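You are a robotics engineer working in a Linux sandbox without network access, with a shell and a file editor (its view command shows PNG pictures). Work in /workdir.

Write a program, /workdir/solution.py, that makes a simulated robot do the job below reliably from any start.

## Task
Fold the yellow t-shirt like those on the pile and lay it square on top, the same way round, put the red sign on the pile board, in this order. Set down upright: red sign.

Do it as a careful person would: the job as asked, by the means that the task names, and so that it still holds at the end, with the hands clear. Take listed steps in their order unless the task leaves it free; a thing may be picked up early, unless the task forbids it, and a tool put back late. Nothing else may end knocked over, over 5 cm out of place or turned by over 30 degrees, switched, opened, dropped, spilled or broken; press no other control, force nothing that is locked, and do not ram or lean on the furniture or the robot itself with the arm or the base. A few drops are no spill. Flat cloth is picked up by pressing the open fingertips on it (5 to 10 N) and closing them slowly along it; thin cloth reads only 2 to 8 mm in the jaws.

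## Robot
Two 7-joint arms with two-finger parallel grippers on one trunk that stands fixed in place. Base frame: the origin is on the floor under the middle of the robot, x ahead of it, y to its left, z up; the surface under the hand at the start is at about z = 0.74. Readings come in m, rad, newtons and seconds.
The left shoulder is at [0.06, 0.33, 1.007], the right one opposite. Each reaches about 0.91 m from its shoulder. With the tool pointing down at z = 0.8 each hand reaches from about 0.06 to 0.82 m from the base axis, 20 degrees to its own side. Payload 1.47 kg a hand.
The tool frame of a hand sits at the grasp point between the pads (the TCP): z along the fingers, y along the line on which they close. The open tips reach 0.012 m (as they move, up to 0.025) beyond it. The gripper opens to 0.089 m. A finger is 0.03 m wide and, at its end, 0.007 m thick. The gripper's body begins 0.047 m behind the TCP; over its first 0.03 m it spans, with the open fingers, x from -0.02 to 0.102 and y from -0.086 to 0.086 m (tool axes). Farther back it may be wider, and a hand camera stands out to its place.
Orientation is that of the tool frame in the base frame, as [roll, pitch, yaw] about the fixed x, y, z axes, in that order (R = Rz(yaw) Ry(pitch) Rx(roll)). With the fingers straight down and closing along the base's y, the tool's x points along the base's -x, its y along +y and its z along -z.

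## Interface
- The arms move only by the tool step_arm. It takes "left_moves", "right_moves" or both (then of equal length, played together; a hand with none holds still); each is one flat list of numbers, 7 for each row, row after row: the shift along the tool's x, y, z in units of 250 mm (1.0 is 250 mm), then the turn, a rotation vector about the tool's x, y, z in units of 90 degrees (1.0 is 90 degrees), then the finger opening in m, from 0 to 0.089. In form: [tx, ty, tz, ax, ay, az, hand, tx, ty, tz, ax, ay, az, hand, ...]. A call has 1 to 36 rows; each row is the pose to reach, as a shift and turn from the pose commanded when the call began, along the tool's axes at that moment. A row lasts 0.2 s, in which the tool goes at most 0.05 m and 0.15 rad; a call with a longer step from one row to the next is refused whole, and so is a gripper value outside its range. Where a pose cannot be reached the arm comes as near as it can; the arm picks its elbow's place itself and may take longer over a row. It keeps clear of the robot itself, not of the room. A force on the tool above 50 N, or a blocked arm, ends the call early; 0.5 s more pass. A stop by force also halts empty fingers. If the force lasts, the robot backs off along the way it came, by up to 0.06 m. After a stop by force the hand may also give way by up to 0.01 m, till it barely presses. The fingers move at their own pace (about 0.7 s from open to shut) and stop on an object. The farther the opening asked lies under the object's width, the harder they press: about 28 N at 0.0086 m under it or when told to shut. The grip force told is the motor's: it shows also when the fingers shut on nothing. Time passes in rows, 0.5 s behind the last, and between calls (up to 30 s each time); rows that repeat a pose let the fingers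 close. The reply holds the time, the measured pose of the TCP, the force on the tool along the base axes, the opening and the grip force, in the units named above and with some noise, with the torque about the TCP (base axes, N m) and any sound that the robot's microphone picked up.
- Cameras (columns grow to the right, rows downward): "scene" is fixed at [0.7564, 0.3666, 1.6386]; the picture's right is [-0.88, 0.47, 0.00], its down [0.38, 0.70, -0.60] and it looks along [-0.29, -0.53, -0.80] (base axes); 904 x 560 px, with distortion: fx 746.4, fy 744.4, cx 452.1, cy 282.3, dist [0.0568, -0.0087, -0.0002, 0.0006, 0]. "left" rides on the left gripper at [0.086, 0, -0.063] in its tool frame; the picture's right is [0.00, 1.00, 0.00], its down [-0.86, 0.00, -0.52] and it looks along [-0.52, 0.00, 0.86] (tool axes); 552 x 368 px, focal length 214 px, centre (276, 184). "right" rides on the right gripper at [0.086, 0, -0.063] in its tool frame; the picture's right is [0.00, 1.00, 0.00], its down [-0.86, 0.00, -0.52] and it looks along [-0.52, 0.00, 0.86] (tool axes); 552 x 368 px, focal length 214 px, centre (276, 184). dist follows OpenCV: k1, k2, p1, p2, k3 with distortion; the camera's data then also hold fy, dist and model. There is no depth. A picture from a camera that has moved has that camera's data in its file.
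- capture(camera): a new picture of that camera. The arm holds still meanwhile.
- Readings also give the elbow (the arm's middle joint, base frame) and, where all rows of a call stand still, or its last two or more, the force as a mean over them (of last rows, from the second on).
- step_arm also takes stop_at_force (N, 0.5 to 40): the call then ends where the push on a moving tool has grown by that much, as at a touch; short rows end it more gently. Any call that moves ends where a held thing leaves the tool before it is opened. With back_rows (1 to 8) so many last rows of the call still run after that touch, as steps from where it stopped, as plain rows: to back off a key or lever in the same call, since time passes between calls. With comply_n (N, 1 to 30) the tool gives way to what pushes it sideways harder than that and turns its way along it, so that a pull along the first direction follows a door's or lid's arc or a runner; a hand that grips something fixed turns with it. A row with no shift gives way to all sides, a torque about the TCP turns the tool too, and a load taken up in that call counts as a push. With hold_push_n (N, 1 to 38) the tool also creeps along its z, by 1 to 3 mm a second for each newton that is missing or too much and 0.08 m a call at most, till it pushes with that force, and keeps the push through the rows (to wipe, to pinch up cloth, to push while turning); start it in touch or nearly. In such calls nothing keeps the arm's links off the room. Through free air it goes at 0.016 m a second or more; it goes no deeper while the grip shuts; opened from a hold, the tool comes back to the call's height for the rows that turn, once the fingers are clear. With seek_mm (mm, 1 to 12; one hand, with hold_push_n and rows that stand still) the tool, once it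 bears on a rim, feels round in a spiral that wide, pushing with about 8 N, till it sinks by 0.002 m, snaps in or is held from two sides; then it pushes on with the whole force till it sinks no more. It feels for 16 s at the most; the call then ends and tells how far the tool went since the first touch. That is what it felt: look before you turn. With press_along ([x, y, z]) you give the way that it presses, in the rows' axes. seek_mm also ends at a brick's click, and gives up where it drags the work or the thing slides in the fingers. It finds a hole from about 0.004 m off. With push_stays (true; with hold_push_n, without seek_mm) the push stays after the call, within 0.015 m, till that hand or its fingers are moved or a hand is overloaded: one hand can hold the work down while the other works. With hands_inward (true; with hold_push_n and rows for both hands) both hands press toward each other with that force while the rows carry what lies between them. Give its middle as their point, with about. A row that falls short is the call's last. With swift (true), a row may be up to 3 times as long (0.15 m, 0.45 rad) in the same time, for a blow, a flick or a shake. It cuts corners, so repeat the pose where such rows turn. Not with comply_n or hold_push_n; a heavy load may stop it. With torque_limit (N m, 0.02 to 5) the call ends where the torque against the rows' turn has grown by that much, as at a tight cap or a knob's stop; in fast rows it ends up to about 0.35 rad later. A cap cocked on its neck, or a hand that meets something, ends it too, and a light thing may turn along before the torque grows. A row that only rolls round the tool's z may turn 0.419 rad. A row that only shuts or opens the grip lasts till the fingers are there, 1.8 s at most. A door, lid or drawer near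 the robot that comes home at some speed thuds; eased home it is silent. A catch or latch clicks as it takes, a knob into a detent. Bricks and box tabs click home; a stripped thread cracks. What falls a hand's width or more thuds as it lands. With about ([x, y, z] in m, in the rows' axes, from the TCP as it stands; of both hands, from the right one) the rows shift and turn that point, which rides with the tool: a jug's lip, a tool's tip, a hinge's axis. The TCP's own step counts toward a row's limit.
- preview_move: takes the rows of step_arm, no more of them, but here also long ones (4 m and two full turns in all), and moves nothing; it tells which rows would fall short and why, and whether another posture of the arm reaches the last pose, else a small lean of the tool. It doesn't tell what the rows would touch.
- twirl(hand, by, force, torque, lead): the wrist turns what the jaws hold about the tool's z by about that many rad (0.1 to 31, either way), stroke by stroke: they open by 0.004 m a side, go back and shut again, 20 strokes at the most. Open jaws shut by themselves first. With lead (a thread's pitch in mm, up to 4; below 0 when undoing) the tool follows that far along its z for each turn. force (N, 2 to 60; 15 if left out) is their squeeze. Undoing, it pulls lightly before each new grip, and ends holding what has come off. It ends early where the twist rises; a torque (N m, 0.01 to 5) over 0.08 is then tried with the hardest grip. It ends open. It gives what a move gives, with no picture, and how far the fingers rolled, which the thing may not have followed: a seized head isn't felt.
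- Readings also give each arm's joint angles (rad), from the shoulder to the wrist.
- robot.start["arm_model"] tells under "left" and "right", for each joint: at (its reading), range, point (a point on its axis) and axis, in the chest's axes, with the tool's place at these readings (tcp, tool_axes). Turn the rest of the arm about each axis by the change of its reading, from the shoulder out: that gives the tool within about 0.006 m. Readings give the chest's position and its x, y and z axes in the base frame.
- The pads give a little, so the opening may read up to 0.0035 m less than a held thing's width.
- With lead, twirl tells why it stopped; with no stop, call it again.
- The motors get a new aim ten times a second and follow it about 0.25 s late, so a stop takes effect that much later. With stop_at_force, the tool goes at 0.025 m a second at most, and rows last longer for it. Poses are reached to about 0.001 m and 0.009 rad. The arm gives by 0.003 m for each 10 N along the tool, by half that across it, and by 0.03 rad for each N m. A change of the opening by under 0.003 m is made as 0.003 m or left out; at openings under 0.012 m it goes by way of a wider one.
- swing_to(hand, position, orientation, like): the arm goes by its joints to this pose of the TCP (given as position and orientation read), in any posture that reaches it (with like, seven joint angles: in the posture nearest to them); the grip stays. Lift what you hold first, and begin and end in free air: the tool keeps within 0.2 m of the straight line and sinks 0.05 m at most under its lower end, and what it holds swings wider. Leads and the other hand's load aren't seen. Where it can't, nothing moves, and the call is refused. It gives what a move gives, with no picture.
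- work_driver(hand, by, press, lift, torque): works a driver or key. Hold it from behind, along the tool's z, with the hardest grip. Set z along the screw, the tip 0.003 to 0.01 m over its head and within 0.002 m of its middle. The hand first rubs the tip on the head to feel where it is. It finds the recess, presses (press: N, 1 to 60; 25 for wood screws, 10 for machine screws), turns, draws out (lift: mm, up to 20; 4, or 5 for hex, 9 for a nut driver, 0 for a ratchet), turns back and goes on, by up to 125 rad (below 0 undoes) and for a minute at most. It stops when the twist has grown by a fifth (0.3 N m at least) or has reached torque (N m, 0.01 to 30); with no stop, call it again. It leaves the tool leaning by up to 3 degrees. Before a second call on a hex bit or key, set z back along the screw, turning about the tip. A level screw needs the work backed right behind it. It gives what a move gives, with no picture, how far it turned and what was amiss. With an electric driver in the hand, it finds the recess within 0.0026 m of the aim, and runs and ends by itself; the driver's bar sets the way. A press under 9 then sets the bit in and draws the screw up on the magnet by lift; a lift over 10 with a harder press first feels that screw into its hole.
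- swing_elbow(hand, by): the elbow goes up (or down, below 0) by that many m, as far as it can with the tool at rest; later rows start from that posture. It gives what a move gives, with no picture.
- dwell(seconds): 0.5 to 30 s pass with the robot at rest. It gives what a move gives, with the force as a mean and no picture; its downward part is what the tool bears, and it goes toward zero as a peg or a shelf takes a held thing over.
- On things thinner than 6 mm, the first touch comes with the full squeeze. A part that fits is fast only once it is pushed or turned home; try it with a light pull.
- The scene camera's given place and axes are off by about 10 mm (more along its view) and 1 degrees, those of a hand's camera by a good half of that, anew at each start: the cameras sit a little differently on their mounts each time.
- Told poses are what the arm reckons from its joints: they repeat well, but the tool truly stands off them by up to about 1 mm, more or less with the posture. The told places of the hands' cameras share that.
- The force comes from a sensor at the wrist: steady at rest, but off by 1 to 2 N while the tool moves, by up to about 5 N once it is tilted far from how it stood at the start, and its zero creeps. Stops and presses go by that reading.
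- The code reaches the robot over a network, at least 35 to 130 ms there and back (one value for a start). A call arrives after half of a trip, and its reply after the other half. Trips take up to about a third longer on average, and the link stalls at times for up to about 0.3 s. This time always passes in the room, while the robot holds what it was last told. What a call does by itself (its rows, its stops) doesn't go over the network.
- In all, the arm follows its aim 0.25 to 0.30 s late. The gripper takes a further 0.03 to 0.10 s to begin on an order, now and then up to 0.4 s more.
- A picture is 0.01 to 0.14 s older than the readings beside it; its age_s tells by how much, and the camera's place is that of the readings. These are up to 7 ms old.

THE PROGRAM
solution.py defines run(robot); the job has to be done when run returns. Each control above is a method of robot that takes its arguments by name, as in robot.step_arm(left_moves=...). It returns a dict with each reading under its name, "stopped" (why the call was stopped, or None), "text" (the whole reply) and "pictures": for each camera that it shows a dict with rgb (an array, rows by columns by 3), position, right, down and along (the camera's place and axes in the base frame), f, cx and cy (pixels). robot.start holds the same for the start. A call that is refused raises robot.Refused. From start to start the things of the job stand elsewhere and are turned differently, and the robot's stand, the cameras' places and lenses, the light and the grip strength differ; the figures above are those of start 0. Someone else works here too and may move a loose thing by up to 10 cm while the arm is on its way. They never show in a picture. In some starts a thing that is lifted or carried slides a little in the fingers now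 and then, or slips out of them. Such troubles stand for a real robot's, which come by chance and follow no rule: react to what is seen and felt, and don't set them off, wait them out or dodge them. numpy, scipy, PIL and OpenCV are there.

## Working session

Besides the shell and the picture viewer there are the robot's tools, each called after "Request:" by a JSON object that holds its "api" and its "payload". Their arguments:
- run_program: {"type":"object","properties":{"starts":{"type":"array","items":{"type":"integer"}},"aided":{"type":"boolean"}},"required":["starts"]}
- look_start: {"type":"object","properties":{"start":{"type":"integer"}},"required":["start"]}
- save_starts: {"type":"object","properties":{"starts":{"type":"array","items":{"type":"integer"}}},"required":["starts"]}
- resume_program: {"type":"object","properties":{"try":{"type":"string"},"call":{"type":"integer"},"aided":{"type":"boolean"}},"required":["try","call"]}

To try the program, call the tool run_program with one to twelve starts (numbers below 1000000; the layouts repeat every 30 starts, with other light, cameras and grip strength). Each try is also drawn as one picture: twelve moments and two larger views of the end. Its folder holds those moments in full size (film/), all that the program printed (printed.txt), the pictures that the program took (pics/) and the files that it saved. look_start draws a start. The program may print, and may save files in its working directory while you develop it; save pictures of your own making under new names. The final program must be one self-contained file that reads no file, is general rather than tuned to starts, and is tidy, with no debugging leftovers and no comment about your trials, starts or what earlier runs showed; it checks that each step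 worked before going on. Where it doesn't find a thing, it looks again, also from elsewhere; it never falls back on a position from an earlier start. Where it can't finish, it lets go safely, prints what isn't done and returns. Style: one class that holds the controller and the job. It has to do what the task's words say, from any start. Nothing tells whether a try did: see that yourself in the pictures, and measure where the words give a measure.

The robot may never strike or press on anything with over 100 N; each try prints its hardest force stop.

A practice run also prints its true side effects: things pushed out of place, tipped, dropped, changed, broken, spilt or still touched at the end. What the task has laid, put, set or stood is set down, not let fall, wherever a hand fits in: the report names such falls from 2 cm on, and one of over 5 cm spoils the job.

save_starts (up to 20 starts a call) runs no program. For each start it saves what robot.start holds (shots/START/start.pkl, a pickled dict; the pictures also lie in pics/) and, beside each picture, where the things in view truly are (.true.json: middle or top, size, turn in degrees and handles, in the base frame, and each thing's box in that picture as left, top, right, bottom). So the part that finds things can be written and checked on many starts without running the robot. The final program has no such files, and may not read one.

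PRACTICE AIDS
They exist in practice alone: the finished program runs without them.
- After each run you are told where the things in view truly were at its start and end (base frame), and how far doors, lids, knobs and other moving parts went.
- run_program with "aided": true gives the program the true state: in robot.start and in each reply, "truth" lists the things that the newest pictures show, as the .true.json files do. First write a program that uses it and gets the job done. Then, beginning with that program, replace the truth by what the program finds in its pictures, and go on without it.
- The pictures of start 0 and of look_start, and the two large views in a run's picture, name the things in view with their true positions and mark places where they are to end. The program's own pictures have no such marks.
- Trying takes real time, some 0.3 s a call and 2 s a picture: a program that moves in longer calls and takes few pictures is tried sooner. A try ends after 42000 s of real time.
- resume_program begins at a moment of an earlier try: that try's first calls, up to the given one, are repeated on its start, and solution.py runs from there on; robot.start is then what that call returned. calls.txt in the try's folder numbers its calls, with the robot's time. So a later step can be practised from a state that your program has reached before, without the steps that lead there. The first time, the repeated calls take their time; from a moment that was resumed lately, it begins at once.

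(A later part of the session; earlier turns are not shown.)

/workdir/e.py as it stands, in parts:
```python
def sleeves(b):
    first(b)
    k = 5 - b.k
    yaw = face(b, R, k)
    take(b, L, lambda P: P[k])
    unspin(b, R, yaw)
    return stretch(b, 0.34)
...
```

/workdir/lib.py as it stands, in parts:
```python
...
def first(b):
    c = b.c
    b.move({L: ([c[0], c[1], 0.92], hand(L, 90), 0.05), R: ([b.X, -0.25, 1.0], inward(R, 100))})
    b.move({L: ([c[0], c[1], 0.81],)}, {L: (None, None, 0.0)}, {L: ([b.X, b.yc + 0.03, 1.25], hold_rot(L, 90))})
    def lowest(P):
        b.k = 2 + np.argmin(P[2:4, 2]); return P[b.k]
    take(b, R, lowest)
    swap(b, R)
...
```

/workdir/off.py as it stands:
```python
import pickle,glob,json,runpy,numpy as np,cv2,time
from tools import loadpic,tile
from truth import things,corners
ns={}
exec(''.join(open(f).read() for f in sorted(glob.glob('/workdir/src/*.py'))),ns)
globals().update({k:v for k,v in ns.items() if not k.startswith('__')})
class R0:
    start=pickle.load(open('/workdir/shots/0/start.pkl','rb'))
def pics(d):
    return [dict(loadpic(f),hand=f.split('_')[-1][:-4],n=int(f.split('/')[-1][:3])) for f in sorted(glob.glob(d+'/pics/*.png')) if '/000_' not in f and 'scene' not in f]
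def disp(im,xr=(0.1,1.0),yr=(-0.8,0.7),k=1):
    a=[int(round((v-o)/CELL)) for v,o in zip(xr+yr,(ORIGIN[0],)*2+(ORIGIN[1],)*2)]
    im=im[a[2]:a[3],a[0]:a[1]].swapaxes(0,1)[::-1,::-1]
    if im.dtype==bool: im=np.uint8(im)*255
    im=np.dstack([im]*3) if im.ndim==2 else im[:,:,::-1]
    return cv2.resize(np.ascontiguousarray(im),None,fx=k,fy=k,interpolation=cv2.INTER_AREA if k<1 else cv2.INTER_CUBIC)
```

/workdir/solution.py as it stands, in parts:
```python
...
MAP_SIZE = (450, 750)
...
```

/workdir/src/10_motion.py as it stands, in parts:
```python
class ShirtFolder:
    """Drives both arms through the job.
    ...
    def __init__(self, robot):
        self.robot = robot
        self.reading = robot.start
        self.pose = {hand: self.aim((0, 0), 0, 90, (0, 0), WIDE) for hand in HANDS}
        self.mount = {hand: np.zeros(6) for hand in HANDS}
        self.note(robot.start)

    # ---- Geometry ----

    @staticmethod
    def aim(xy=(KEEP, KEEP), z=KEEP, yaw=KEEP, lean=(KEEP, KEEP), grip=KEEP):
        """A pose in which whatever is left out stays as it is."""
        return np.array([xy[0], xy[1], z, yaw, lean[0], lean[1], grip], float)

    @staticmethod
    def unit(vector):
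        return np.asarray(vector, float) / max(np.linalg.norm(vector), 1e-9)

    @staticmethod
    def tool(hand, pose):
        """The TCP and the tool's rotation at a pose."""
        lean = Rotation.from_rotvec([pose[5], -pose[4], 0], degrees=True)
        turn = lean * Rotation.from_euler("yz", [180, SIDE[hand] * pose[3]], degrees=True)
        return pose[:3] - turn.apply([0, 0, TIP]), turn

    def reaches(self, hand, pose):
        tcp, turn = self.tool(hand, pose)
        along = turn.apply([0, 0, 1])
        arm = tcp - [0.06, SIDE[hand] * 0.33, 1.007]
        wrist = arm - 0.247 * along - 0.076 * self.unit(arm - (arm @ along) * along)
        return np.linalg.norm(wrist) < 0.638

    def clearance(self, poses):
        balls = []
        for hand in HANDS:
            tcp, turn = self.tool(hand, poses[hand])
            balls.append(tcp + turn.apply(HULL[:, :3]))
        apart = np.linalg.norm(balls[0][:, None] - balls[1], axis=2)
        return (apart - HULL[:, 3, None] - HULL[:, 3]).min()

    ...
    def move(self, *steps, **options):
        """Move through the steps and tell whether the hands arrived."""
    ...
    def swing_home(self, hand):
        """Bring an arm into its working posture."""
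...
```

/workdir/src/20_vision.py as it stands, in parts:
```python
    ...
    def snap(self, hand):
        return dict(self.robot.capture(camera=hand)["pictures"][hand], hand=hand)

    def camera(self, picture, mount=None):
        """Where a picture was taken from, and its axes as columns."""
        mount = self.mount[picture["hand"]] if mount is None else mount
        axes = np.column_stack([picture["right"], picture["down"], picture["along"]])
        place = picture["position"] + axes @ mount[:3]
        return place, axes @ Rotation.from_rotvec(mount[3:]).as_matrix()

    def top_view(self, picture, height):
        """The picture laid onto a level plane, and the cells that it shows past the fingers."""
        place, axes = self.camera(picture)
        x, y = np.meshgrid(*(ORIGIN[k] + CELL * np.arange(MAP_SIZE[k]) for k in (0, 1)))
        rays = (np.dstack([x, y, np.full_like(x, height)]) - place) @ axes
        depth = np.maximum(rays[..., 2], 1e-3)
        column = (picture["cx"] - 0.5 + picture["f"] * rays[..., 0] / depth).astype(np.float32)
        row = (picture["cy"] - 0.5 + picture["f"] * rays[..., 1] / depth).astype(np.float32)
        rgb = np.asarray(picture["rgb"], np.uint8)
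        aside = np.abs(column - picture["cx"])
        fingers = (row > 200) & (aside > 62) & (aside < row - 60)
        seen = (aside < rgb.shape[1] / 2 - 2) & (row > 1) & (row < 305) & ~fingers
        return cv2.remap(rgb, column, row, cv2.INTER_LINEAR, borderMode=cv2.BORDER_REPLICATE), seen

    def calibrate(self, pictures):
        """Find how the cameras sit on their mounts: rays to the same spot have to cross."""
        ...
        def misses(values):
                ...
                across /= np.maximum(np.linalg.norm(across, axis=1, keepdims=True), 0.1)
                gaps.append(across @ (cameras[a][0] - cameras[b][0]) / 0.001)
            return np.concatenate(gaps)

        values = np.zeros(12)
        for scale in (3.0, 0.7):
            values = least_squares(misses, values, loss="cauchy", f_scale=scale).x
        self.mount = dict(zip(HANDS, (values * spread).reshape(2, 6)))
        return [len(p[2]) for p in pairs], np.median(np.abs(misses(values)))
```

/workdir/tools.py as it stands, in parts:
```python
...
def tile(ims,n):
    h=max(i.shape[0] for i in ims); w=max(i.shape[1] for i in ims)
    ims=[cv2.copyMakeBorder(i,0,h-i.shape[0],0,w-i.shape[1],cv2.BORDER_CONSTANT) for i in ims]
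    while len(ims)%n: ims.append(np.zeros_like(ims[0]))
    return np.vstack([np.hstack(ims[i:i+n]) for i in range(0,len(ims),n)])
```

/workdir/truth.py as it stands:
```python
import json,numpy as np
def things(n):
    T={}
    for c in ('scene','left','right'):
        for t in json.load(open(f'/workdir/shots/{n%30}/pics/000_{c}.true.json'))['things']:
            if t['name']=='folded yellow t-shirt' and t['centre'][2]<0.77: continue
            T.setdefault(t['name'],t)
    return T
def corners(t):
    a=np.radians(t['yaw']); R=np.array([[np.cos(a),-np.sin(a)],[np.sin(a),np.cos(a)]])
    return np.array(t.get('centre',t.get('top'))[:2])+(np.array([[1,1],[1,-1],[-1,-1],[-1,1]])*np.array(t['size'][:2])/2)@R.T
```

View /workdir/v/a.png

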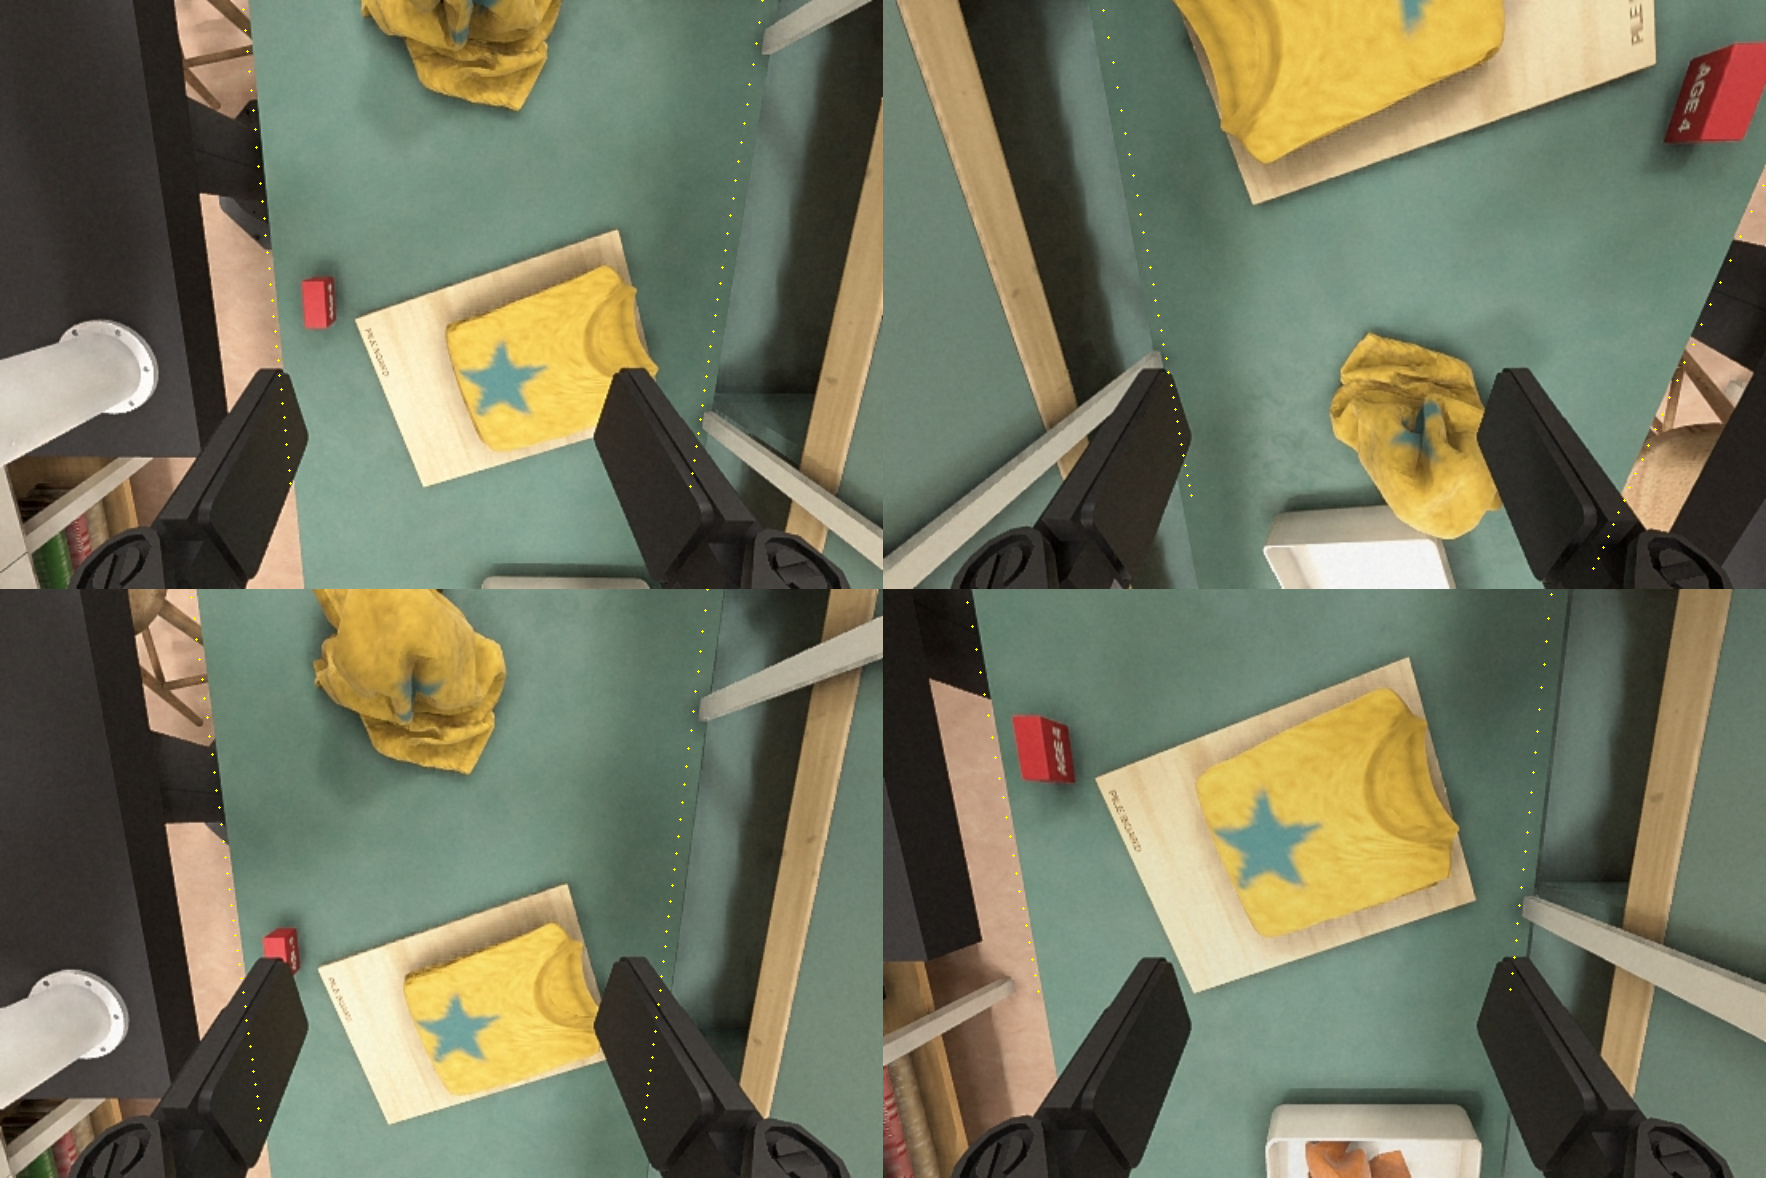

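```bash
cd /workdir && cat > src/00_head.py <<'E'
"""Fold the loose t-shirt, lay it on the pile and stand the red sign on the pile board."""

import itertools

import cv2
import numpy as np
from scipy.optimize import least_squares, minimize
from scipy.spatial.transform import Rotation

LEFT, RIGHT = HANDS = ("left", "right")
SIDE = {LEFT: 1, RIGHT: -1}
SHOULDER = {hand: np.array([0.06, SIDE[hand] * 0.33, 1.007]) for hand in HANDS}
KEEP = np.nan

TABLE = 0.74
PILE_TOP = TABLE + 0.05
TIP = 0.025  # from the TCP to the fingertips
WIDE = 0.089
POSTURE = [0.1, -0.3, 0.0, 1.8, 0.0, 1.0, -1.4]  # elbow up, wrist in mid range
# Balls (x, y, z, radius) that enclose a hand, in tool axes.
HULL = np.array([
    [0, 0.02, 0.005, 0.016], [0, -0.02, 0.005, 0.016], [0, 0.04, -0.035, 0.025],
    [0, -0.04, -0.035, 0.025], [0.075, 0, -0.075, 0.035], [0, 0, -0.1, 0.055],
    [0, 0, -0.16, 0.055], [0, 0, -0.23, 0.055],
])

# Top views are maps of the table: columns run along x, rows along y.
CELL = 0.002
ORIGIN = np.array([0.1, -0.8])
GRID = ORIGIN + CELL * np.dstack(np.meshgrid(np.arange(450), np.arange(750)))

# Half the outline of the flat shirt: (down from the collar, out from the middle).
NECK, CUFF, CUFF_LOW = (0.012, 0.064), (0.113, 0.257), (0.2, 0.2)
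ARMPIT, HEM = (0.183, 0.162), (0.435, 0.162)
OUTLINE = [(0.025, 0.02), (0.0, 0.054), NECK, (0.044, 0.137), CUFF, CUFF_LOW, ARMPIT, HEM]
TRUNK = OUTLINE[:3] + [(0.03, 0.09), (0.21, 0.162), HEM]

E
python3 - <<'E'
s=open('/workdir/src/10_motion.py').read()
s=s.replace('''        self.mount = {hand: np.zeros(6) for hand in HANDS}
''','''        self.mount = {hand: np.zeros(6) for hand in HANDS}
        self.edge = self.lane = None  # the table's near edge (x), the middle of its free part (y)
        self.blocked = self.pile = None
''')
s=s.replace('''    @staticmethod
    def tool(hand, pose):''','''    @staticmethod
    def across(vector):
        """The vector turned left by a right angle."""
        return np.array([-vector[1], vector[0]])

    @staticmethod
    def toe(hand, degrees, ahead=0):
        """The lean that tips the fingers toward the other hand."""
        return ahead, -SIDE[hand] * degrees

    @staticmethod
    def yaw_for(hand, closing, near):
        """The yaw nearest to a given one at which the jaws close along a direction."""
        yaw = SIDE[hand] * (np.degrees(np.arctan2(closing[1], closing[0])) - 90)
        return np.clip(near + (yaw - near + 90) % 180 - 90, 0, 305)

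    @staticmethod
    def tool(hand, pose):''')
s=s.replace('''        arm = tcp - [0.06, SIDE[hand] * 0.33, 1.007]
''','''        arm = tcp - SHOULDER[hand]
''')
s=s.replace('''    def clearance(self, poses):''','''    def within_reach(self, hand, pose):
        """The pose, leant away from the shoulder as far as it takes, or else drawn in."""
        pose = pose.copy()
        arm = pose[:3] - SHOULDER[hand]
        outward = self.unit(arm[:2])
        stretched = outward * (np.degrees(np.arccos(-self.unit(arm)[2])) - 16)
        for _ in range(150):
            if self.reaches(hand, pose):
                break
            if np.linalg.norm(stretched - pose[4:6]) > 2:
                pose[4:6] += 2 * self.unit(stretched - pose[4:6])
            else:
                pose[:2] -= 0.003 * outward
        return pose

    def clearance(self, poses):''')
s=s.replace('''            for hand in HANDS:
                change[hand] = np.nan_to_num(step.get(hand, start[hand]) - start[hand])
''','''            for hand in HANDS:
                goal = step.get(hand, start[hand])
                goal = np.where(np.isnan(goal), start[hand], goal)
                change[hand] = (self.within_reach(hand, goal) if hand in step else goal) - start[hand]
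''')
s+='''    def holds(self, hand):
        return self.pose[hand][6] < 0.001 and self.reading[hand + "_width"] > 0.0008

    def carry(self, *steps, **options):
        """Move with something in the hands, which has to stay there."""
        loaded = [hand for hand in HANDS if self.holds(hand)]
        if not self.move(*steps, **options) or not all(map(self.holds, loaded)):
            raise RuntimeError("the load slipped or the arm was stopped")

    def rest(self, hand):
        return self.aim((self.edge + 0.16, self.lane + SIDE[hand] * 0.38), 1.03, 90, (0, 0), WIDE)

'''
open('/workdir/src/10_motion.py','w').write(s)
s=open('/workdir/src/20_vision.py').read()
s=s.replace('''        x, y = np.meshgrid(*(ORIGIN[k] + CELL * np.arange(MAP_SIZE[k]) for k in (0, 1)))
        rays = (np.dstack([x, y, np.full_like(x, height)]) - place) @ axes
''','''        rays = (GRID - place[:2]) @ axes[:2] + (height - place[2]) * axes[2]
''')
s=s.replace('''        return [len(p[2]) for p in pairs], np.median(np.abs(misses(values)))
''','')
s+='''    def colours(self, pictures, height):
        """Colour masks of a level plane, each cell from the picture that sees it steepest."""
        rgb = np.zeros(GRID.shape[:2] + (3,), np.float32)
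        least = np.full(GRID.shape[:2], np.inf)
        for picture in pictures:
            view, seen = self.top_view(picture, height)
            place = self.camera(picture)[0]
            slant = np.linalg.norm(GRID - place[:2], axis=2) / (place[2] - height)
            steeper = seen & (slant < least)
            rgb[steeper], least[steeper] = view[steeper], slant[steeper]
        red, green, blue = np.moveaxis(cv2.GaussianBlur(rgb, (0, 0), 0.7) + 4, 2, 0)
        warmth, yellowness = (red - green) / (red + green), (green - blue) / (green + blue)
        seen = np.isfinite(least)
        return {
            "seen": seen,
            "yellow": seen & (yellowness > 0.29) & (warmth > -0.05) & (warmth < 0.22),
            "green": seen & (warmth < -0.05) & (yellowness < 0.25) & (green > 30),
            "red": seen & (warmth > 0.25) & (yellowness < 0.14) & (red > 55),
        }

    # ---- Masks ----

    @staticmethod
    def distance(mask):
        """Each cell's distance from a mask."""
        return CELL * cv2.distanceTransform(np.uint8(~mask), cv2.DIST_L2, 5)

    @staticmethod
    def area(mask):
        return np.count_nonzero(mask) * CELL ** 2

    @staticmethod
    def polygon(corners):
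        mask = np.zeros(GRID.shape[:2], np.uint8)
        cv2.fillPoly(mask, [np.int32(np.round(16 * (corners - ORIGIN) / CELL))], 1, shift=4)
        return mask > 0

    @staticmethod
    def cell(point):
        index = np.round((point - ORIGIN) / CELL).astype(int)[::-1]
        return tuple(np.clip(index, 0, np.array(GRID.shape[:2]) - 1))

    def blobs(self, mask, least_area):
        """A mask's separate parts with their holes filled, the largest first."""
        mask = cv2.morphologyEx(np.uint8(mask), cv2.MORPH_OPEN, np.ones((3, 3)))
        contours = cv2.findContours(mask, cv2.RETR_EXTERNAL, cv2.CHAIN_APPROX_SIMPLE)[0]
        return [self.polygon(ORIGIN + CELL * contour[:, 0])
                for contour in sorted(contours, key=cv2.contourArea, reverse=True)
                if cv2.contourArea(contour) * CELL ** 2 > least_area]

    def rectangle(self, mask):
        """The middle, the long axis, and the length and width of the rectangle round a mask."""
        middle, size, angle = cv2.minAreaRect(np.float32(GRID[mask]))
        axis = np.array([np.cos(np.radians(angle)), np.sin(np.radians(angle))])
        axis = axis if size[0] > size[1] else self.across(axis)
        return np.array(middle), axis, np.array(sorted(size, reverse=True))

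    def local(self, origin, axis):
        """Each cell's place along an axis and to the left of it."""
        return (GRID - origin) @ axis, (GRID - origin) @ self.across(axis)

'''
open('/workdir/src/20_vision.py','w').write(s)
E
cat > src/30_table.py <<'E'
    # ---- The table ----

    def survey(self):
        """Look round: calibrate the cameras, and find the table's edge, the pile and room to work."""
        for hand in (RIGHT, LEFT):
            self.swing_home(hand)
        pictures = []
        for x, y, z, yaw, ahead, toe in [
            (0.48, 0.18, 1.0, 30, -10, 10), (0.55, 0.25, 1.03, 90, 10, 30),
            (0.52, 0.17, 1.0, 200, 25, 0), (0.56, 0.15, 0.98, 270, 10, -5),
            (0.55, 0.36, 1.03, 130, 5, 15),
        ]:
            self.move({hand: self.aim((x, SIDE[hand] * y), z, yaw, self.toe(hand, toe, ahead), WIDE)
                       for hand in HANDS})
            pictures += [self.snap(hand) for hand in HANDS]
        self.calibrate(pictures)
        view = self.colours(pictures, TABLE)
        top = view["green"][np.abs(GRID[:, 0, 1]) < 0.35].mean(axis=0) > 0.4
        yellow = self.blobs(view["yellow"] & (GRID[..., 0] < GRID[0, top.argmax(), 0] + 0.6), 0.015)
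        if not top.any() or len(yellow) < 2:
            raise RuntimeError("the table with its shirts isn't in sight")
        self.edge = GRID[0, top.argmax(), 0]
        pile = min(yellow, key=lambda blob: view["green"][self.distance(blob) < 0.02].mean())
        self.pile = self.rectangle(pile)
        loose = np.any([blob for blob in yellow if blob is not pile], axis=0)
        self.blocked = np.zeros(GRID.shape[:2], bool)
        self.map_room(view, loose)
        self.measure_pile()

    def map_room(self, view, shirt):
        """Mark what stands on the table, and find the middle of the widest free lane."""
        shown = view["seen"] & (self.distance(shirt | view["red"]) > 0.01)
        things = cv2.morphologyEx(np.uint8(shown & ~view["green"]), cv2.MORPH_OPEN, np.ones((4, 4)))
        self.blocked[shown] = things[shown]
        self.blocked &= np.abs(GRID[..., 0] - self.edge - 0.265) < 0.255
        closed = self.blocked[:, GRID[0, :, 0] < self.edge + 0.46].any(axis=1)
        room = self.distance((closed | (np.abs(GRID[:, 0, 1]) > 0.45))[:, None])
        self.lane = GRID[room.argmax(), 0, 1]

    def over_pile(self):
        """A picture from straight above the pile."""
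        self.move({RIGHT: self.aim(self.pile[0] - [0.04, 0.05], 0.99, 90, self.toe(RIGHT, 25), WIDE)})
        return self.snap(RIGHT)

    def measure_pile(self):
        """The pile's middle, the direction of its collars, and its length and width."""
        view = self.colours([self.over_pile()], PILE_TOP)
        near = self.blobs(view["yellow"] & (np.linalg.norm(GRID - self.pile[0], axis=2) < 0.24), 0.025)
        if not near:
            raise RuntimeError("the pile isn't in sight")
        middle, axis, size = self.rectangle(near[0])
        chest = GRID[near[0] & view["green"]]
        collar = middle - chest.mean(axis=0) if len(chest) else middle
        self.pile = middle, axis * np.sign(axis @ collar), size

    def on_pile(self, margin):
        middle, axis, size = self.pile
        along, aside = self.local(middle, axis)
        return (np.abs(along) < size[0] / 2 + margin) & (np.abs(aside) < size[1] / 2 + margin)

    def find_shirt(self, view):
        blobs = self.blobs(view["yellow"] & ~self.on_pile(0.025), 0.008)
        return blobs[0] if blobs else None

    def look(self, height=0.004):
        """The shirt's mask from above, and whether the print on its chest shows."""
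        for shift in (0, 0.2, -0.2):
            self.move({hand: self.aim((self.edge + 0.22, self.lane + shift + SIDE[hand] * 0.17), 1.04,
                                      90, self.toe(hand, 20), WIDE) for hand in HANDS})
            view = self.colours([self.snap(hand) for hand in HANDS], TABLE + height)
            shirt = self.find_shirt(view)
            if shirt is not None:
                self.map_room(view, shirt)
                return shirt, self.area(shirt & view["green"]) > 0.0006
        raise RuntimeError("the shirt isn't in sight")

    # ---- The sign ----

    def see_sign(self):
        """The sign's middle and long axis in a new picture of the right hand, or None."""
        red = self.colours([self.snap(RIGHT)], TABLE + 0.022)["red"]
        blobs = self.blobs(red & (np.abs(GRID[..., 0] - self.edge - 0.27) < 0.29), 0.0006)
        return self.rectangle(blobs[0])[:2] if blobs else None

    def search_sign(self):
        self.move({RIGHT: self.aim(z=max(self.pose[RIGHT][2], 0.93)), LEFT: self.rest(LEFT)})
        for x, y in ((0.12, -0.36), (0.12, -0.58), (0.12, -0.1), (0.32, -0.4), (0.3, -0.05)):
            self.move({RIGHT: self.aim((self.edge + x, y), 1.0, 90, self.toe(RIGHT, 15), WIDE)})
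            sign = self.see_sign()
            if sign is not None:
                return sign
        raise RuntimeError("the sign isn't in sight")

    def take_sign(self):
        sign = None
        for _ in range(8):
            middle, axis = sign or self.search_sign()
            hover = self.aim(middle, TABLE + 0.07, self.yaw_for(RIGHT, self.across(axis), 100), (0, 0), 0.07)
            self.move({RIGHT: hover + [0, 0, 0.06, 0, 0, 0, 0]}, {RIGHT: hover})
            sign = self.see_sign()
            if sign is None or np.linalg.norm(sign[0] - middle) > 0.006 or abs(sign[1] @ axis) < 0.99:
                continue
            if self.move({RIGHT: self.aim(z=TABLE + 0.013)}, stop_at_force=6):
                self.move({RIGHT: self.aim(grip=0), "rows": 2})
                if 0.015 < self.reading["right_width"] < 0.045:
                    return
            self.move({RIGHT: self.aim(grip=0.07)}, {RIGHT: self.aim(z=TABLE + 0.13)})
            sign = None
        raise RuntimeError("the sign couldn't be picked up")

    def move_sign(self, spot, axis):
        """Carry the sign low over the table to a spot, and set it down there."""
        self.take_sign()
        yaw = self.yaw_for(RIGHT, self.across(axis), 100)
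        way = [(self.edge + 0.06, self.pose[RIGHT][1]), (self.edge + 0.06, spot[1]), spot]
        self.move({RIGHT: self.aim(z=TABLE + 0.037)},
                  *[{RIGHT: self.aim(xy, yaw=yaw), "pace": 0.03} for xy in way])
        self.move({RIGHT: self.aim(z=TABLE + 0.008)}, stop_at_force=4)
        self.move({RIGHT: self.aim(grip=0.045), "rows": 2},
                  {RIGHT: self.aim(z=TABLE + 0.1), "pace": 0.025}, {RIGHT: self.aim(z=TABLE + 0.15, grip=WIDE)})
        sign = self.see_sign()
        return sign is not None and np.linalg.norm(sign[0] - spot) < 0.02

    def park_sign(self):
        """Get the sign out of the way of the sleeves."""
        free = (self.distance(self.blocked) > 0.07) & (GRID[..., 1] < self.lane - 0.44)
        spots = GRID[free & (np.abs(GRID[..., 0] - self.edge - 0.08) < 0.025)]
        if len(spots):
            spot = spots[np.linalg.norm(spots - [self.edge + 0.07, self.lane - 0.5], axis=1).argmin()]
            any(self.move_sign(spot, np.array([0, 1])) for _ in range(3))

    def place_sign(self):
        """Stand the sign on the bare part of the board."""
        for _ in range(4):
            view = self.colours([self.over_pile()], TABLE + 0.009)
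            boards = self.blobs(view["seen"] & ~view["green"] & self.on_pile(0.13), 0.04)
            if not boards:
                continue
            middle, axis, _ = self.pile
            room = np.minimum(self.distance(~boards[0]), self.distance(view["yellow"]) - 0.02)
            along, aside = self.local(middle, axis)
            room = np.where((np.abs(aside) < 0.02) & (along < 0) & ~self.on_pile(0), room, 0)
            if room.max() > 0.015 and self.move_sign(GRID.reshape(-1, 2)[room.argmax()], self.across(axis)):
                return
        raise RuntimeError("the sign doesn't stand on the board")

E
cat > src/40_cloth.py <<'E'
    # ---- Handling cloth ----

    def pinch_pose(self, hand, point, closing, tilt, facing):
        """Fingertips on the table at a point, tilted about the closing line as the reach demands."""
        ahead = self.across(closing)
        ahead *= np.sign(ahead @ (point - SHOULDER[hand][:2]))
        for degrees in range(tilt, 50, 4):
            sine = np.sin(np.radians(degrees))
            pose = self.aim(point + 0.02 * sine * ahead, TABLE + 0.015 * sine,
                            self.yaw_for(hand, closing, facing), degrees * ahead, 0)
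            if self.reaches(hand, pose + [*(0.02 * closing), 0.08, 0, 0, 0, 0]):
                return pose
        raise RuntimeError("the cloth lies out of reach")

    def pinch(self, spots, opening=0.04, sweep=True, tilt=0, facing=80, layers=0.003):
        """Pinch up cloth; spots maps hands to a point and the closing direction.

        With sweep, one finger stays on the point and the other comes in from that direction,
        so that an edge is taken without pulling at the rest.
        """
        room = self.distance(self.blocked)
        shut, start = {}, {}
        for hand, (point, closing) in spots.items():
            middle = point + sweep * closing * opening / 2
            if min(room[self.cell(middle + side * closing * opening / 2)] for side in (-1, 1)) < 0.006:
                raise RuntimeError("there is no room for the fingers")
            shut[hand] = self.pinch_pose(hand, point, closing, tilt, facing)
            start[hand] = shut[hand] + [*(middle - point), layers + 0.002, 0, 0, 0, opening]
        idle = {hand: self.rest(hand) for hand in HANDS if hand not in spots and not self.holds(hand)}
        above = lambda lift: {hand: start[hand] + [0, 0, lift, 0, 0, 0, 0] for hand in spots}
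        if not self.move({**idle, **above(0.12)}, above(0.03), {**start, "pace": 0.015}):
            raise RuntimeError("the hand was stopped on its way down")
        closed = {hand: self.aim(shut[hand][:2], grip=0) for hand in spots}
        self.move({hand: self.aim() for hand in spots} | {"rows": 2}, closed | {"rows": 5}, closed,
                  hold_push_n=7)
        if all(map(self.holds, spots)):
            return True
        self.let_go({hand: np.zeros(2) for hand in spots})
        return False

    def let_go(self, strokes):
        """Open the hands, stroke the pinched edge down flat, and lift them off."""
        ends = {hand: self.pose[hand][:2] + stroke for hand, stroke in strokes.items()}
        self.move({hand: self.aim(grip=0.022) for hand in ends},
                  {hand: self.aim(end, grip=0.03) for hand, end in ends.items()} | {"pace": 0.02},
                  {hand: self.aim(z=self.pose[hand][2] + 0.12) for hand in ends})

    def abreast(self, x, z, span, ahead=0, toe=25):
        """Poses that hold a line square across the lane."""
        return {hand: self.aim((x, self.lane + SIDE[hand] * span / 2), z, 90, self.toe(hand, toe, ahead))
                for hand in HANDS}

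    def lay_down(self, span, drop, end, toe=25):
        """Lay what hangs between the hands onto the table, drawing it toward the robot."""
        far, high = min(end + drop + 0.06, self.edge + 0.46), TABLE + drop + 0.035
        self.carry(self.abreast(far, high, span, 45, toe) | {"pace": 0.04},
                   self.abreast(far, high, span, 45, toe),
                   self.abreast(end + 0.06, TABLE + 0.06, span, 5, toe) | {"pace": 0.04},
                   self.abreast(end, TABLE + 0.02, span, 0, toe) | {"pace": 0.03})
        self.let_go({hand: np.array([-0.04, 0]) for hand in HANDS})

    def corner(self, shirt, direction):
        """The pinch that takes the shirt's farthest point in a direction."""
        points = GRID[shirt & (self.distance(self.blocked) > 0.03) & (GRID[..., 0] > self.edge + 0.03)]
        if not len(points):
            raise RuntimeError("the shirt doesn't lie free on the table")
        reach = points @ direction
        end = points[reach > reach.max() - 0.003].mean(axis=0)
        outward = self.unit(end - points[np.linalg.norm(points - end, axis=1) < 0.04].mean(axis=0))
        return end - 0.018 * outward, self.across(self.unit(outward + self.unit(direction)))

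    def trail(self, hand, end):
        """Let the shirt hang from one hand and lay out its tail, lowest corner farthest."""
        high = self.aim((self.edge + 0.37, self.lane), 1.28, 90, self.toe(hand, 10, 55))
        self.carry({hand: self.aim(z=self.pose[hand][2] + 0.09)}, {hand: high}, *[{hand: pose} for pose in end])

    # ---- Spreading ----

    def shirt_outline(self, half, place):
        """An outline laid with its collar at (x, y) and its length at an angle."""
        points = np.array(half + [(down, -out) for down, out in half[::-1]])
        axis = np.array([np.cos(place[2]), np.sin(place[2])])
        return place[:2] + points @ np.array([axis, self.across(axis)])

    def fit(self, mismatch, guess, steps):
        simplex = np.vstack([guess, guess + np.diag(steps)])
        result = minimize(mismatch, guess, method="Nelder-Mead",
                          options={"initial_simplex": simplex, "xatol": 5e-4, "fatol": 1e-3})
        return result.x, result.fun

    def fit_diagonal(self, shirt, line):
        """Match the shirt as it lies when it was held by a cuff and the opposite hem corner."""
        beyond = GRID[..., 0] > line + 0.03

        def mismatch(place):
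            outline = self.shirt_outline(OUTLINE, place)
            model = self.polygon(outline) | self.polygon(outline * [-1, 1] + [2 * place[3], 0])
            return self.area((model ^ shirt) & beyond) / self.area(shirt & beyond)

        fits = []
        for side in (1, -1):
            cuff, hem = np.array(CUFF) * [1, side], np.array(HEM) * [1, -side]
            angle = -side * np.pi / 2 - np.arctan2(*(cuff - hem)[::-1])
            middle = Rotation.from_euler("z", angle).apply([*(cuff + hem) / 2, 0])[:2]
            guess = np.array([line - middle[0], self.lane - middle[1], angle, line])
            fits.append(self.fit(mismatch, guess, [0.015, 0.015, 0.08, 0.01]))
        return min(fits, key=lambda found: found[1])

    def fit_flat(self, shirt):
        """Match the shirt as it lies flat with its collar near, whatever its sleeves do."""
        def mismatch(place):
            missing = self.polygon(self.shirt_outline(TRUNK, place)) & ~shirt
            extra = shirt & ~self.polygon(self.shirt_outline(OUTLINE, place))
            return self.area(missing | extra) / self.area(shirt)

        points = GRID[shirt]
        guess = np.array([points[:, 0].max() - HEM[0], points[:, 1].mean(), 0])
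        return self.fit(mismatch, guess, [0.015, 0.015, 0.08])

    def edge_near(self, shirt, point, outward):
        """Where the shirt really ends on the line through a point."""
        along, aside = self.local(point, outward)
        strip = shirt & (np.abs(aside) < 0.006) & (np.abs(along) < 0.025)
        if not strip.any() or along[strip].max() > 0.02:
            raise RuntimeError("the shirt's edge isn't where it should be")
        return point + outward * along[strip].max()

    def shake_out(self):
        """Take the shirt anywhere, let it hang, and lay it out lengthwise."""
        shirt, face_up = self.look()
        hand = LEFT
        if self.area(shirt) < 0.06:
            middle = GRID[shirt].mean(axis=0)
            self.move({RIGHT: self.rest(RIGHT), LEFT: self.aim(middle, TABLE + 0.16, 90, (0, 0), 0.05)},
                      {LEFT: self.aim(z=TABLE + 0.045)}, {LEFT: self.aim(grip=0), "rows": 2})
            if not self.holds(LEFT):
                self.let_go({LEFT: np.zeros(2)})
                shirt, face_up = self.look()
        if not self.holds(LEFT):
            hand = LEFT if face_up else RIGHT
            if not self.pinch({hand: self.corner(shirt, [0.8, SIDE[hand] * 0.6])}, 0.05, sweep=False):
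                raise RuntimeError("the shirt couldn't be picked up")
        self.trail(hand, [self.aim((self.edge + 0.04, self.lane), 0.94, lean=(0, 0)),
                          self.aim((self.edge + 0.07, self.lane), TABLE + 0.05)])
        self.let_go({hand: np.zeros(2)})

    def take_diagonal(self):
        """Take the far corner, then the corner that hangs lowest from it, and lay out the two."""
        if not any(self.pinch({LEFT: self.corner(self.look()[0], [1, 0])}, 0.05, sweep=False) for _ in range(3)):
            raise RuntimeError("the first corner couldn't be pinched")
        self.trail(LEFT, [self.aim((self.edge + 0.05, self.lane + 0.13), 0.96, lean=self.toe(LEFT, 25))])
        for _ in range(3):
            self.move({RIGHT: self.aim((self.edge + 0.3, self.lane - 0.15), 1.0, 90, self.toe(RIGHT, 20), WIDE)})
            shirt = self.find_shirt(self.colours([self.snap(RIGHT)], TABLE + 0.004))
            if shirt is not None and self.pinch({RIGHT: self.corner(shirt, [0.95, -0.3])}, 0.05, sweep=False):
                break
        else:
            raise RuntimeError("the second corner couldn't be pinched")
        span = np.linalg.norm(self.pose[LEFT][:3] - self.pose[RIGHT][:3]) * 1.1
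        self.carry({RIGHT: self.aim(z=TABLE + 0.1)}, self.abreast(self.edge + 0.25, 1.12, span))
        self.move(self.abreast(self.edge + 0.25, 1.12, 0.58) | {"pace": 0.01}, stop_at_force=2.5)
        span = self.pose[LEFT][1] - self.pose[RIGHT][1] - 0.012
        if not all(map(self.holds, HANDS)):
            raise RuntimeError("a corner slipped")
        self.lay_down(span, 0.28, self.edge + 0.05)

    def turn_over(self, hold=0.1, depth=0.025, opening=0.04):
        """Take the shirt by its shoulders and lay it flat, collar near."""
        for _ in range(3):
            shirt, _ = self.look()
            place, mismatch = self.fit_diagonal(shirt, self.edge + 0.05)
            if mismatch > 0.15:
                raise RuntimeError("the shirt didn't open")
            seam = self.unit(np.subtract(OUTLINE[3], NECK))
            shoulder = NECK + seam * (hold - NECK[1]) / seam[1]
            points = self.shirt_outline([shoulder, shoulder + self.across(seam)], place)
            spots = {}
            for hand, point, outward in ((RIGHT, points[0], points[1] - points[0]),
                                         (LEFT, points[3], points[2] - points[3])):
                spots[hand] = self.edge_near(shirt, point, outward) - depth * outward, outward
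            if self.pinch(spots, opening, tilt=20, facing=100):
                break
        else:
            raise RuntimeError("the shoulders couldn't be pinched")
        span = np.linalg.norm(self.pose[LEFT][:2] - self.pose[RIGHT][:2])
        self.carry({hand: self.aim(z=TABLE + 0.09) for hand in HANDS},
                   self.abreast(self.edge + 0.3, 1.05, span, 20, 30))
        self.lay_down(span, 0.385, self.edge + 0.05, 30)

    def spread(self):
        """Bring the shirt to lie flat and face down; give its collar's place and its long axis."""
        self.shake_out()
        self.take_diagonal()
        self.turn_over()
        shirt, face_up = self.look()
        place, mismatch = self.fit_flat(shirt)
        if face_up or mismatch > 0.06:
            raise RuntimeError("the shirt doesn't lie flat and face down")
        return place[:2], np.array([np.cos(place[2]), np.sin(place[2])])

    # ---- Folding ----

    def fold_over(self, goals, height, strokes):
        """Carry what the hands pinch over to their goals in a low arc, and lay it down."""
        steps = []
        for angle in np.linspace(0, np.pi, 7)[1:]:
            share, step = (1 - np.cos(angle)) / 2, {}
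            for hand, goal in goals.items():
                start = self.pose[hand]
                rise = share * height + 0.3 * np.linalg.norm(goal) * np.sin(angle)
                step[hand] = self.aim(start[:2] + share * goal, start[2] + rise)
            steps.append(step)
        self.carry(*steps)
        self.let_go(strokes)

    def fold_side(self, hand, collar, axis, half):
        """Fold in one side: first the sleeve, then the hem corner, then whatever sticks out."""
        outward = SIDE[hand] * self.across(axis)
        down, out = self.local(collar, axis)
        out = SIDE[hand] * out
        todo = ["sleeve", "hem"]
        for _ in range(6):
            shirt, _ = self.look()
            part = todo[0] if todo else "rest"
            score = {"sleeve": out - (down > 0.25), "hem": out + 0.7 * down, "rest": out}[part]
            score = np.where(shirt, score, -1)
            end = score > score.max() - 0.003
            end_down, end_out = down[end].mean(), out[end].mean()
            if part == "rest" and end_out < half + 0.012:
                return
            end_down = np.clip(end_down, 0.03, HEM[0] - 0.018)
            point = collar + end_down * axis + (end_out - 0.025) * outward
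            if self.pinch({hand: (point, outward)}, facing=60, layers=0.005):
                flap = (HEM[1] if part == "hem" else end_out) - 0.025 - half
                goal = collar + end_down * axis + (half - flap) * outward
                self.fold_over({hand: goal - point}, 0.014, {hand: -0.04 * outward})
                todo = todo[1:]
        raise RuntimeError("a side of the shirt doesn't stay folded")

    def fold_half(self, collar, axis):
        """Fold the hem up to the collar."""
        down, out = self.local(collar, axis)
        for _ in range(3):
            shirt, _ = self.look()
            spots, ends = {}, []
            for hand in HANDS:
                score = np.where(shirt, down + SIDE[hand] * out, -1)
                end = score > score.max() - 0.003
                outward = 0.5 * axis + 0.866 * SIDE[hand] * self.across(axis)
                spots[hand] = GRID[end].mean(axis=0) - 0.02 * self.unit(outward + axis) - 0.012 * outward, outward
                ends.append((spots[hand][0] - collar) @ axis)
            if self.pinch(spots, tilt=20, facing=30, layers=0.006):
                crease = self.pile[2][0] - 0.004
                goals = {hand: 2 * (crease - end) * axis for hand, end in zip(HANDS, ends)}
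                self.fold_over(goals, 0.02, {hand: -0.03 * axis for hand in HANDS})
                return
        raise RuntimeError("the hem couldn't be pinched")

    def stack(self, axis, hands=HANDS, depth=0.03):
        """Lift the folded shirt by its crease and lay it onto the pile, which turns it face up."""
        self.measure_pile()
        middle, ahead, size = self.pile
        half = 0.062 * (len(hands) - 1)
        for _ in range(3):
            shirt, _ = self.look(0.012)
            centre = GRID[shirt].mean(axis=0)
            down, out = self.local(centre, axis)
            spots = {}
            for hand in hands:
                crease = down[shirt & (np.abs(out - SIDE[hand] * half) < 0.01)].max()
                spots[hand] = centre + (crease - depth) * axis + SIDE[hand] * half * self.across(axis), axis
            if self.pinch(spots, depth + 0.02, tilt=8, facing=270, layers=0.012):
                break
        else:
            raise RuntimeError("the folded shirt couldn't be pinched")
        drop = size[0] - depth

        def over(along, z, lean):
            return {hand: self.aim(middle + along * ahead + SIDE[hand] * half * self.across(ahead), z,
                                   self.yaw_for(hand, ahead, 270),
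                                   lean * ahead - SIDE[hand] * 8 * self.across(ahead)) for hand in hands}

        far, near = size[0] / 2, depth - size[0] / 2
        self.carry({hand: self.aim(self.pose[hand][:2] - 0.06 * axis, TABLE + 0.14) for hand in hands},
                   {hand: self.aim(z=PILE_TOP + drop + 0.05) for hand in hands},
                   over(0, PILE_TOP + drop + 0.05, 30), over(far + 0.015, PILE_TOP + drop + 0.035, 60),
                   over(far + 0.015, PILE_TOP + drop + 0.025, 60) | {"rows": 2},
                   over(near + 0.04, PILE_TOP + 0.05, 15) | {"pace": 0.03},
                   over(near, PILE_TOP + 0.02, 10) | {"pace": 0.02})
        self.let_go({hand: -0.04 * ahead for hand in hands})
E
cat > b.py <<'E'
from off import *
b=ShirtFolder(R0); ims=[]
for n,xe,lane in((9,0.28,0.052),(19,0.28,0.048),(16,0.28,0.05)):
    p=[p for p in pics(f'runs/006_start{n}') if p['n'] in((25,) if n!=16 else (29,))]
    b.edge,b.lane=xe,lane; b.pile=(np.array([0.65,-0.29]),np.array([1,0]),np.array([.23,.19]))
    v=b.colours(p,0.744); s=b.find_shirt(v); t=time.time(); pl,m=b.fit_diagonal(s&(GRID[...,0]>0.33),0.34); print(pl,m,time.time()-t)
    rgb=b.top_view(p[0],0.744)[0]; o=b.shirt_outline(OUTLINE,pl)
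    for q in (o,o*[-1,1]+[2*pl[3],0]): cv2.polylines(rgb,[np.int32((q-ORIGIN)/CELL*16)],True,(255,0,0),1,shift=4)
    ims.append(disp(rgb,(0.25,0.75),(-0.3,0.35),1.6))
cv2.imwrite('v/a.png',tile(ims,3))
E
python3 b.py
```

```text
[ 0.55405076 -0.07752598 -3.69953773  0.30001564] 0.05595625872498837 0.04518389701843262
[ 0.49794597 -0.10787378 -3.85536119  0.23124358] 0.029003690036900367 0.044550180435180664
[0.39225731 0.27906672 4.19178515 0.2549012 ] 0.08182741116751269 0.03801107406616211
```

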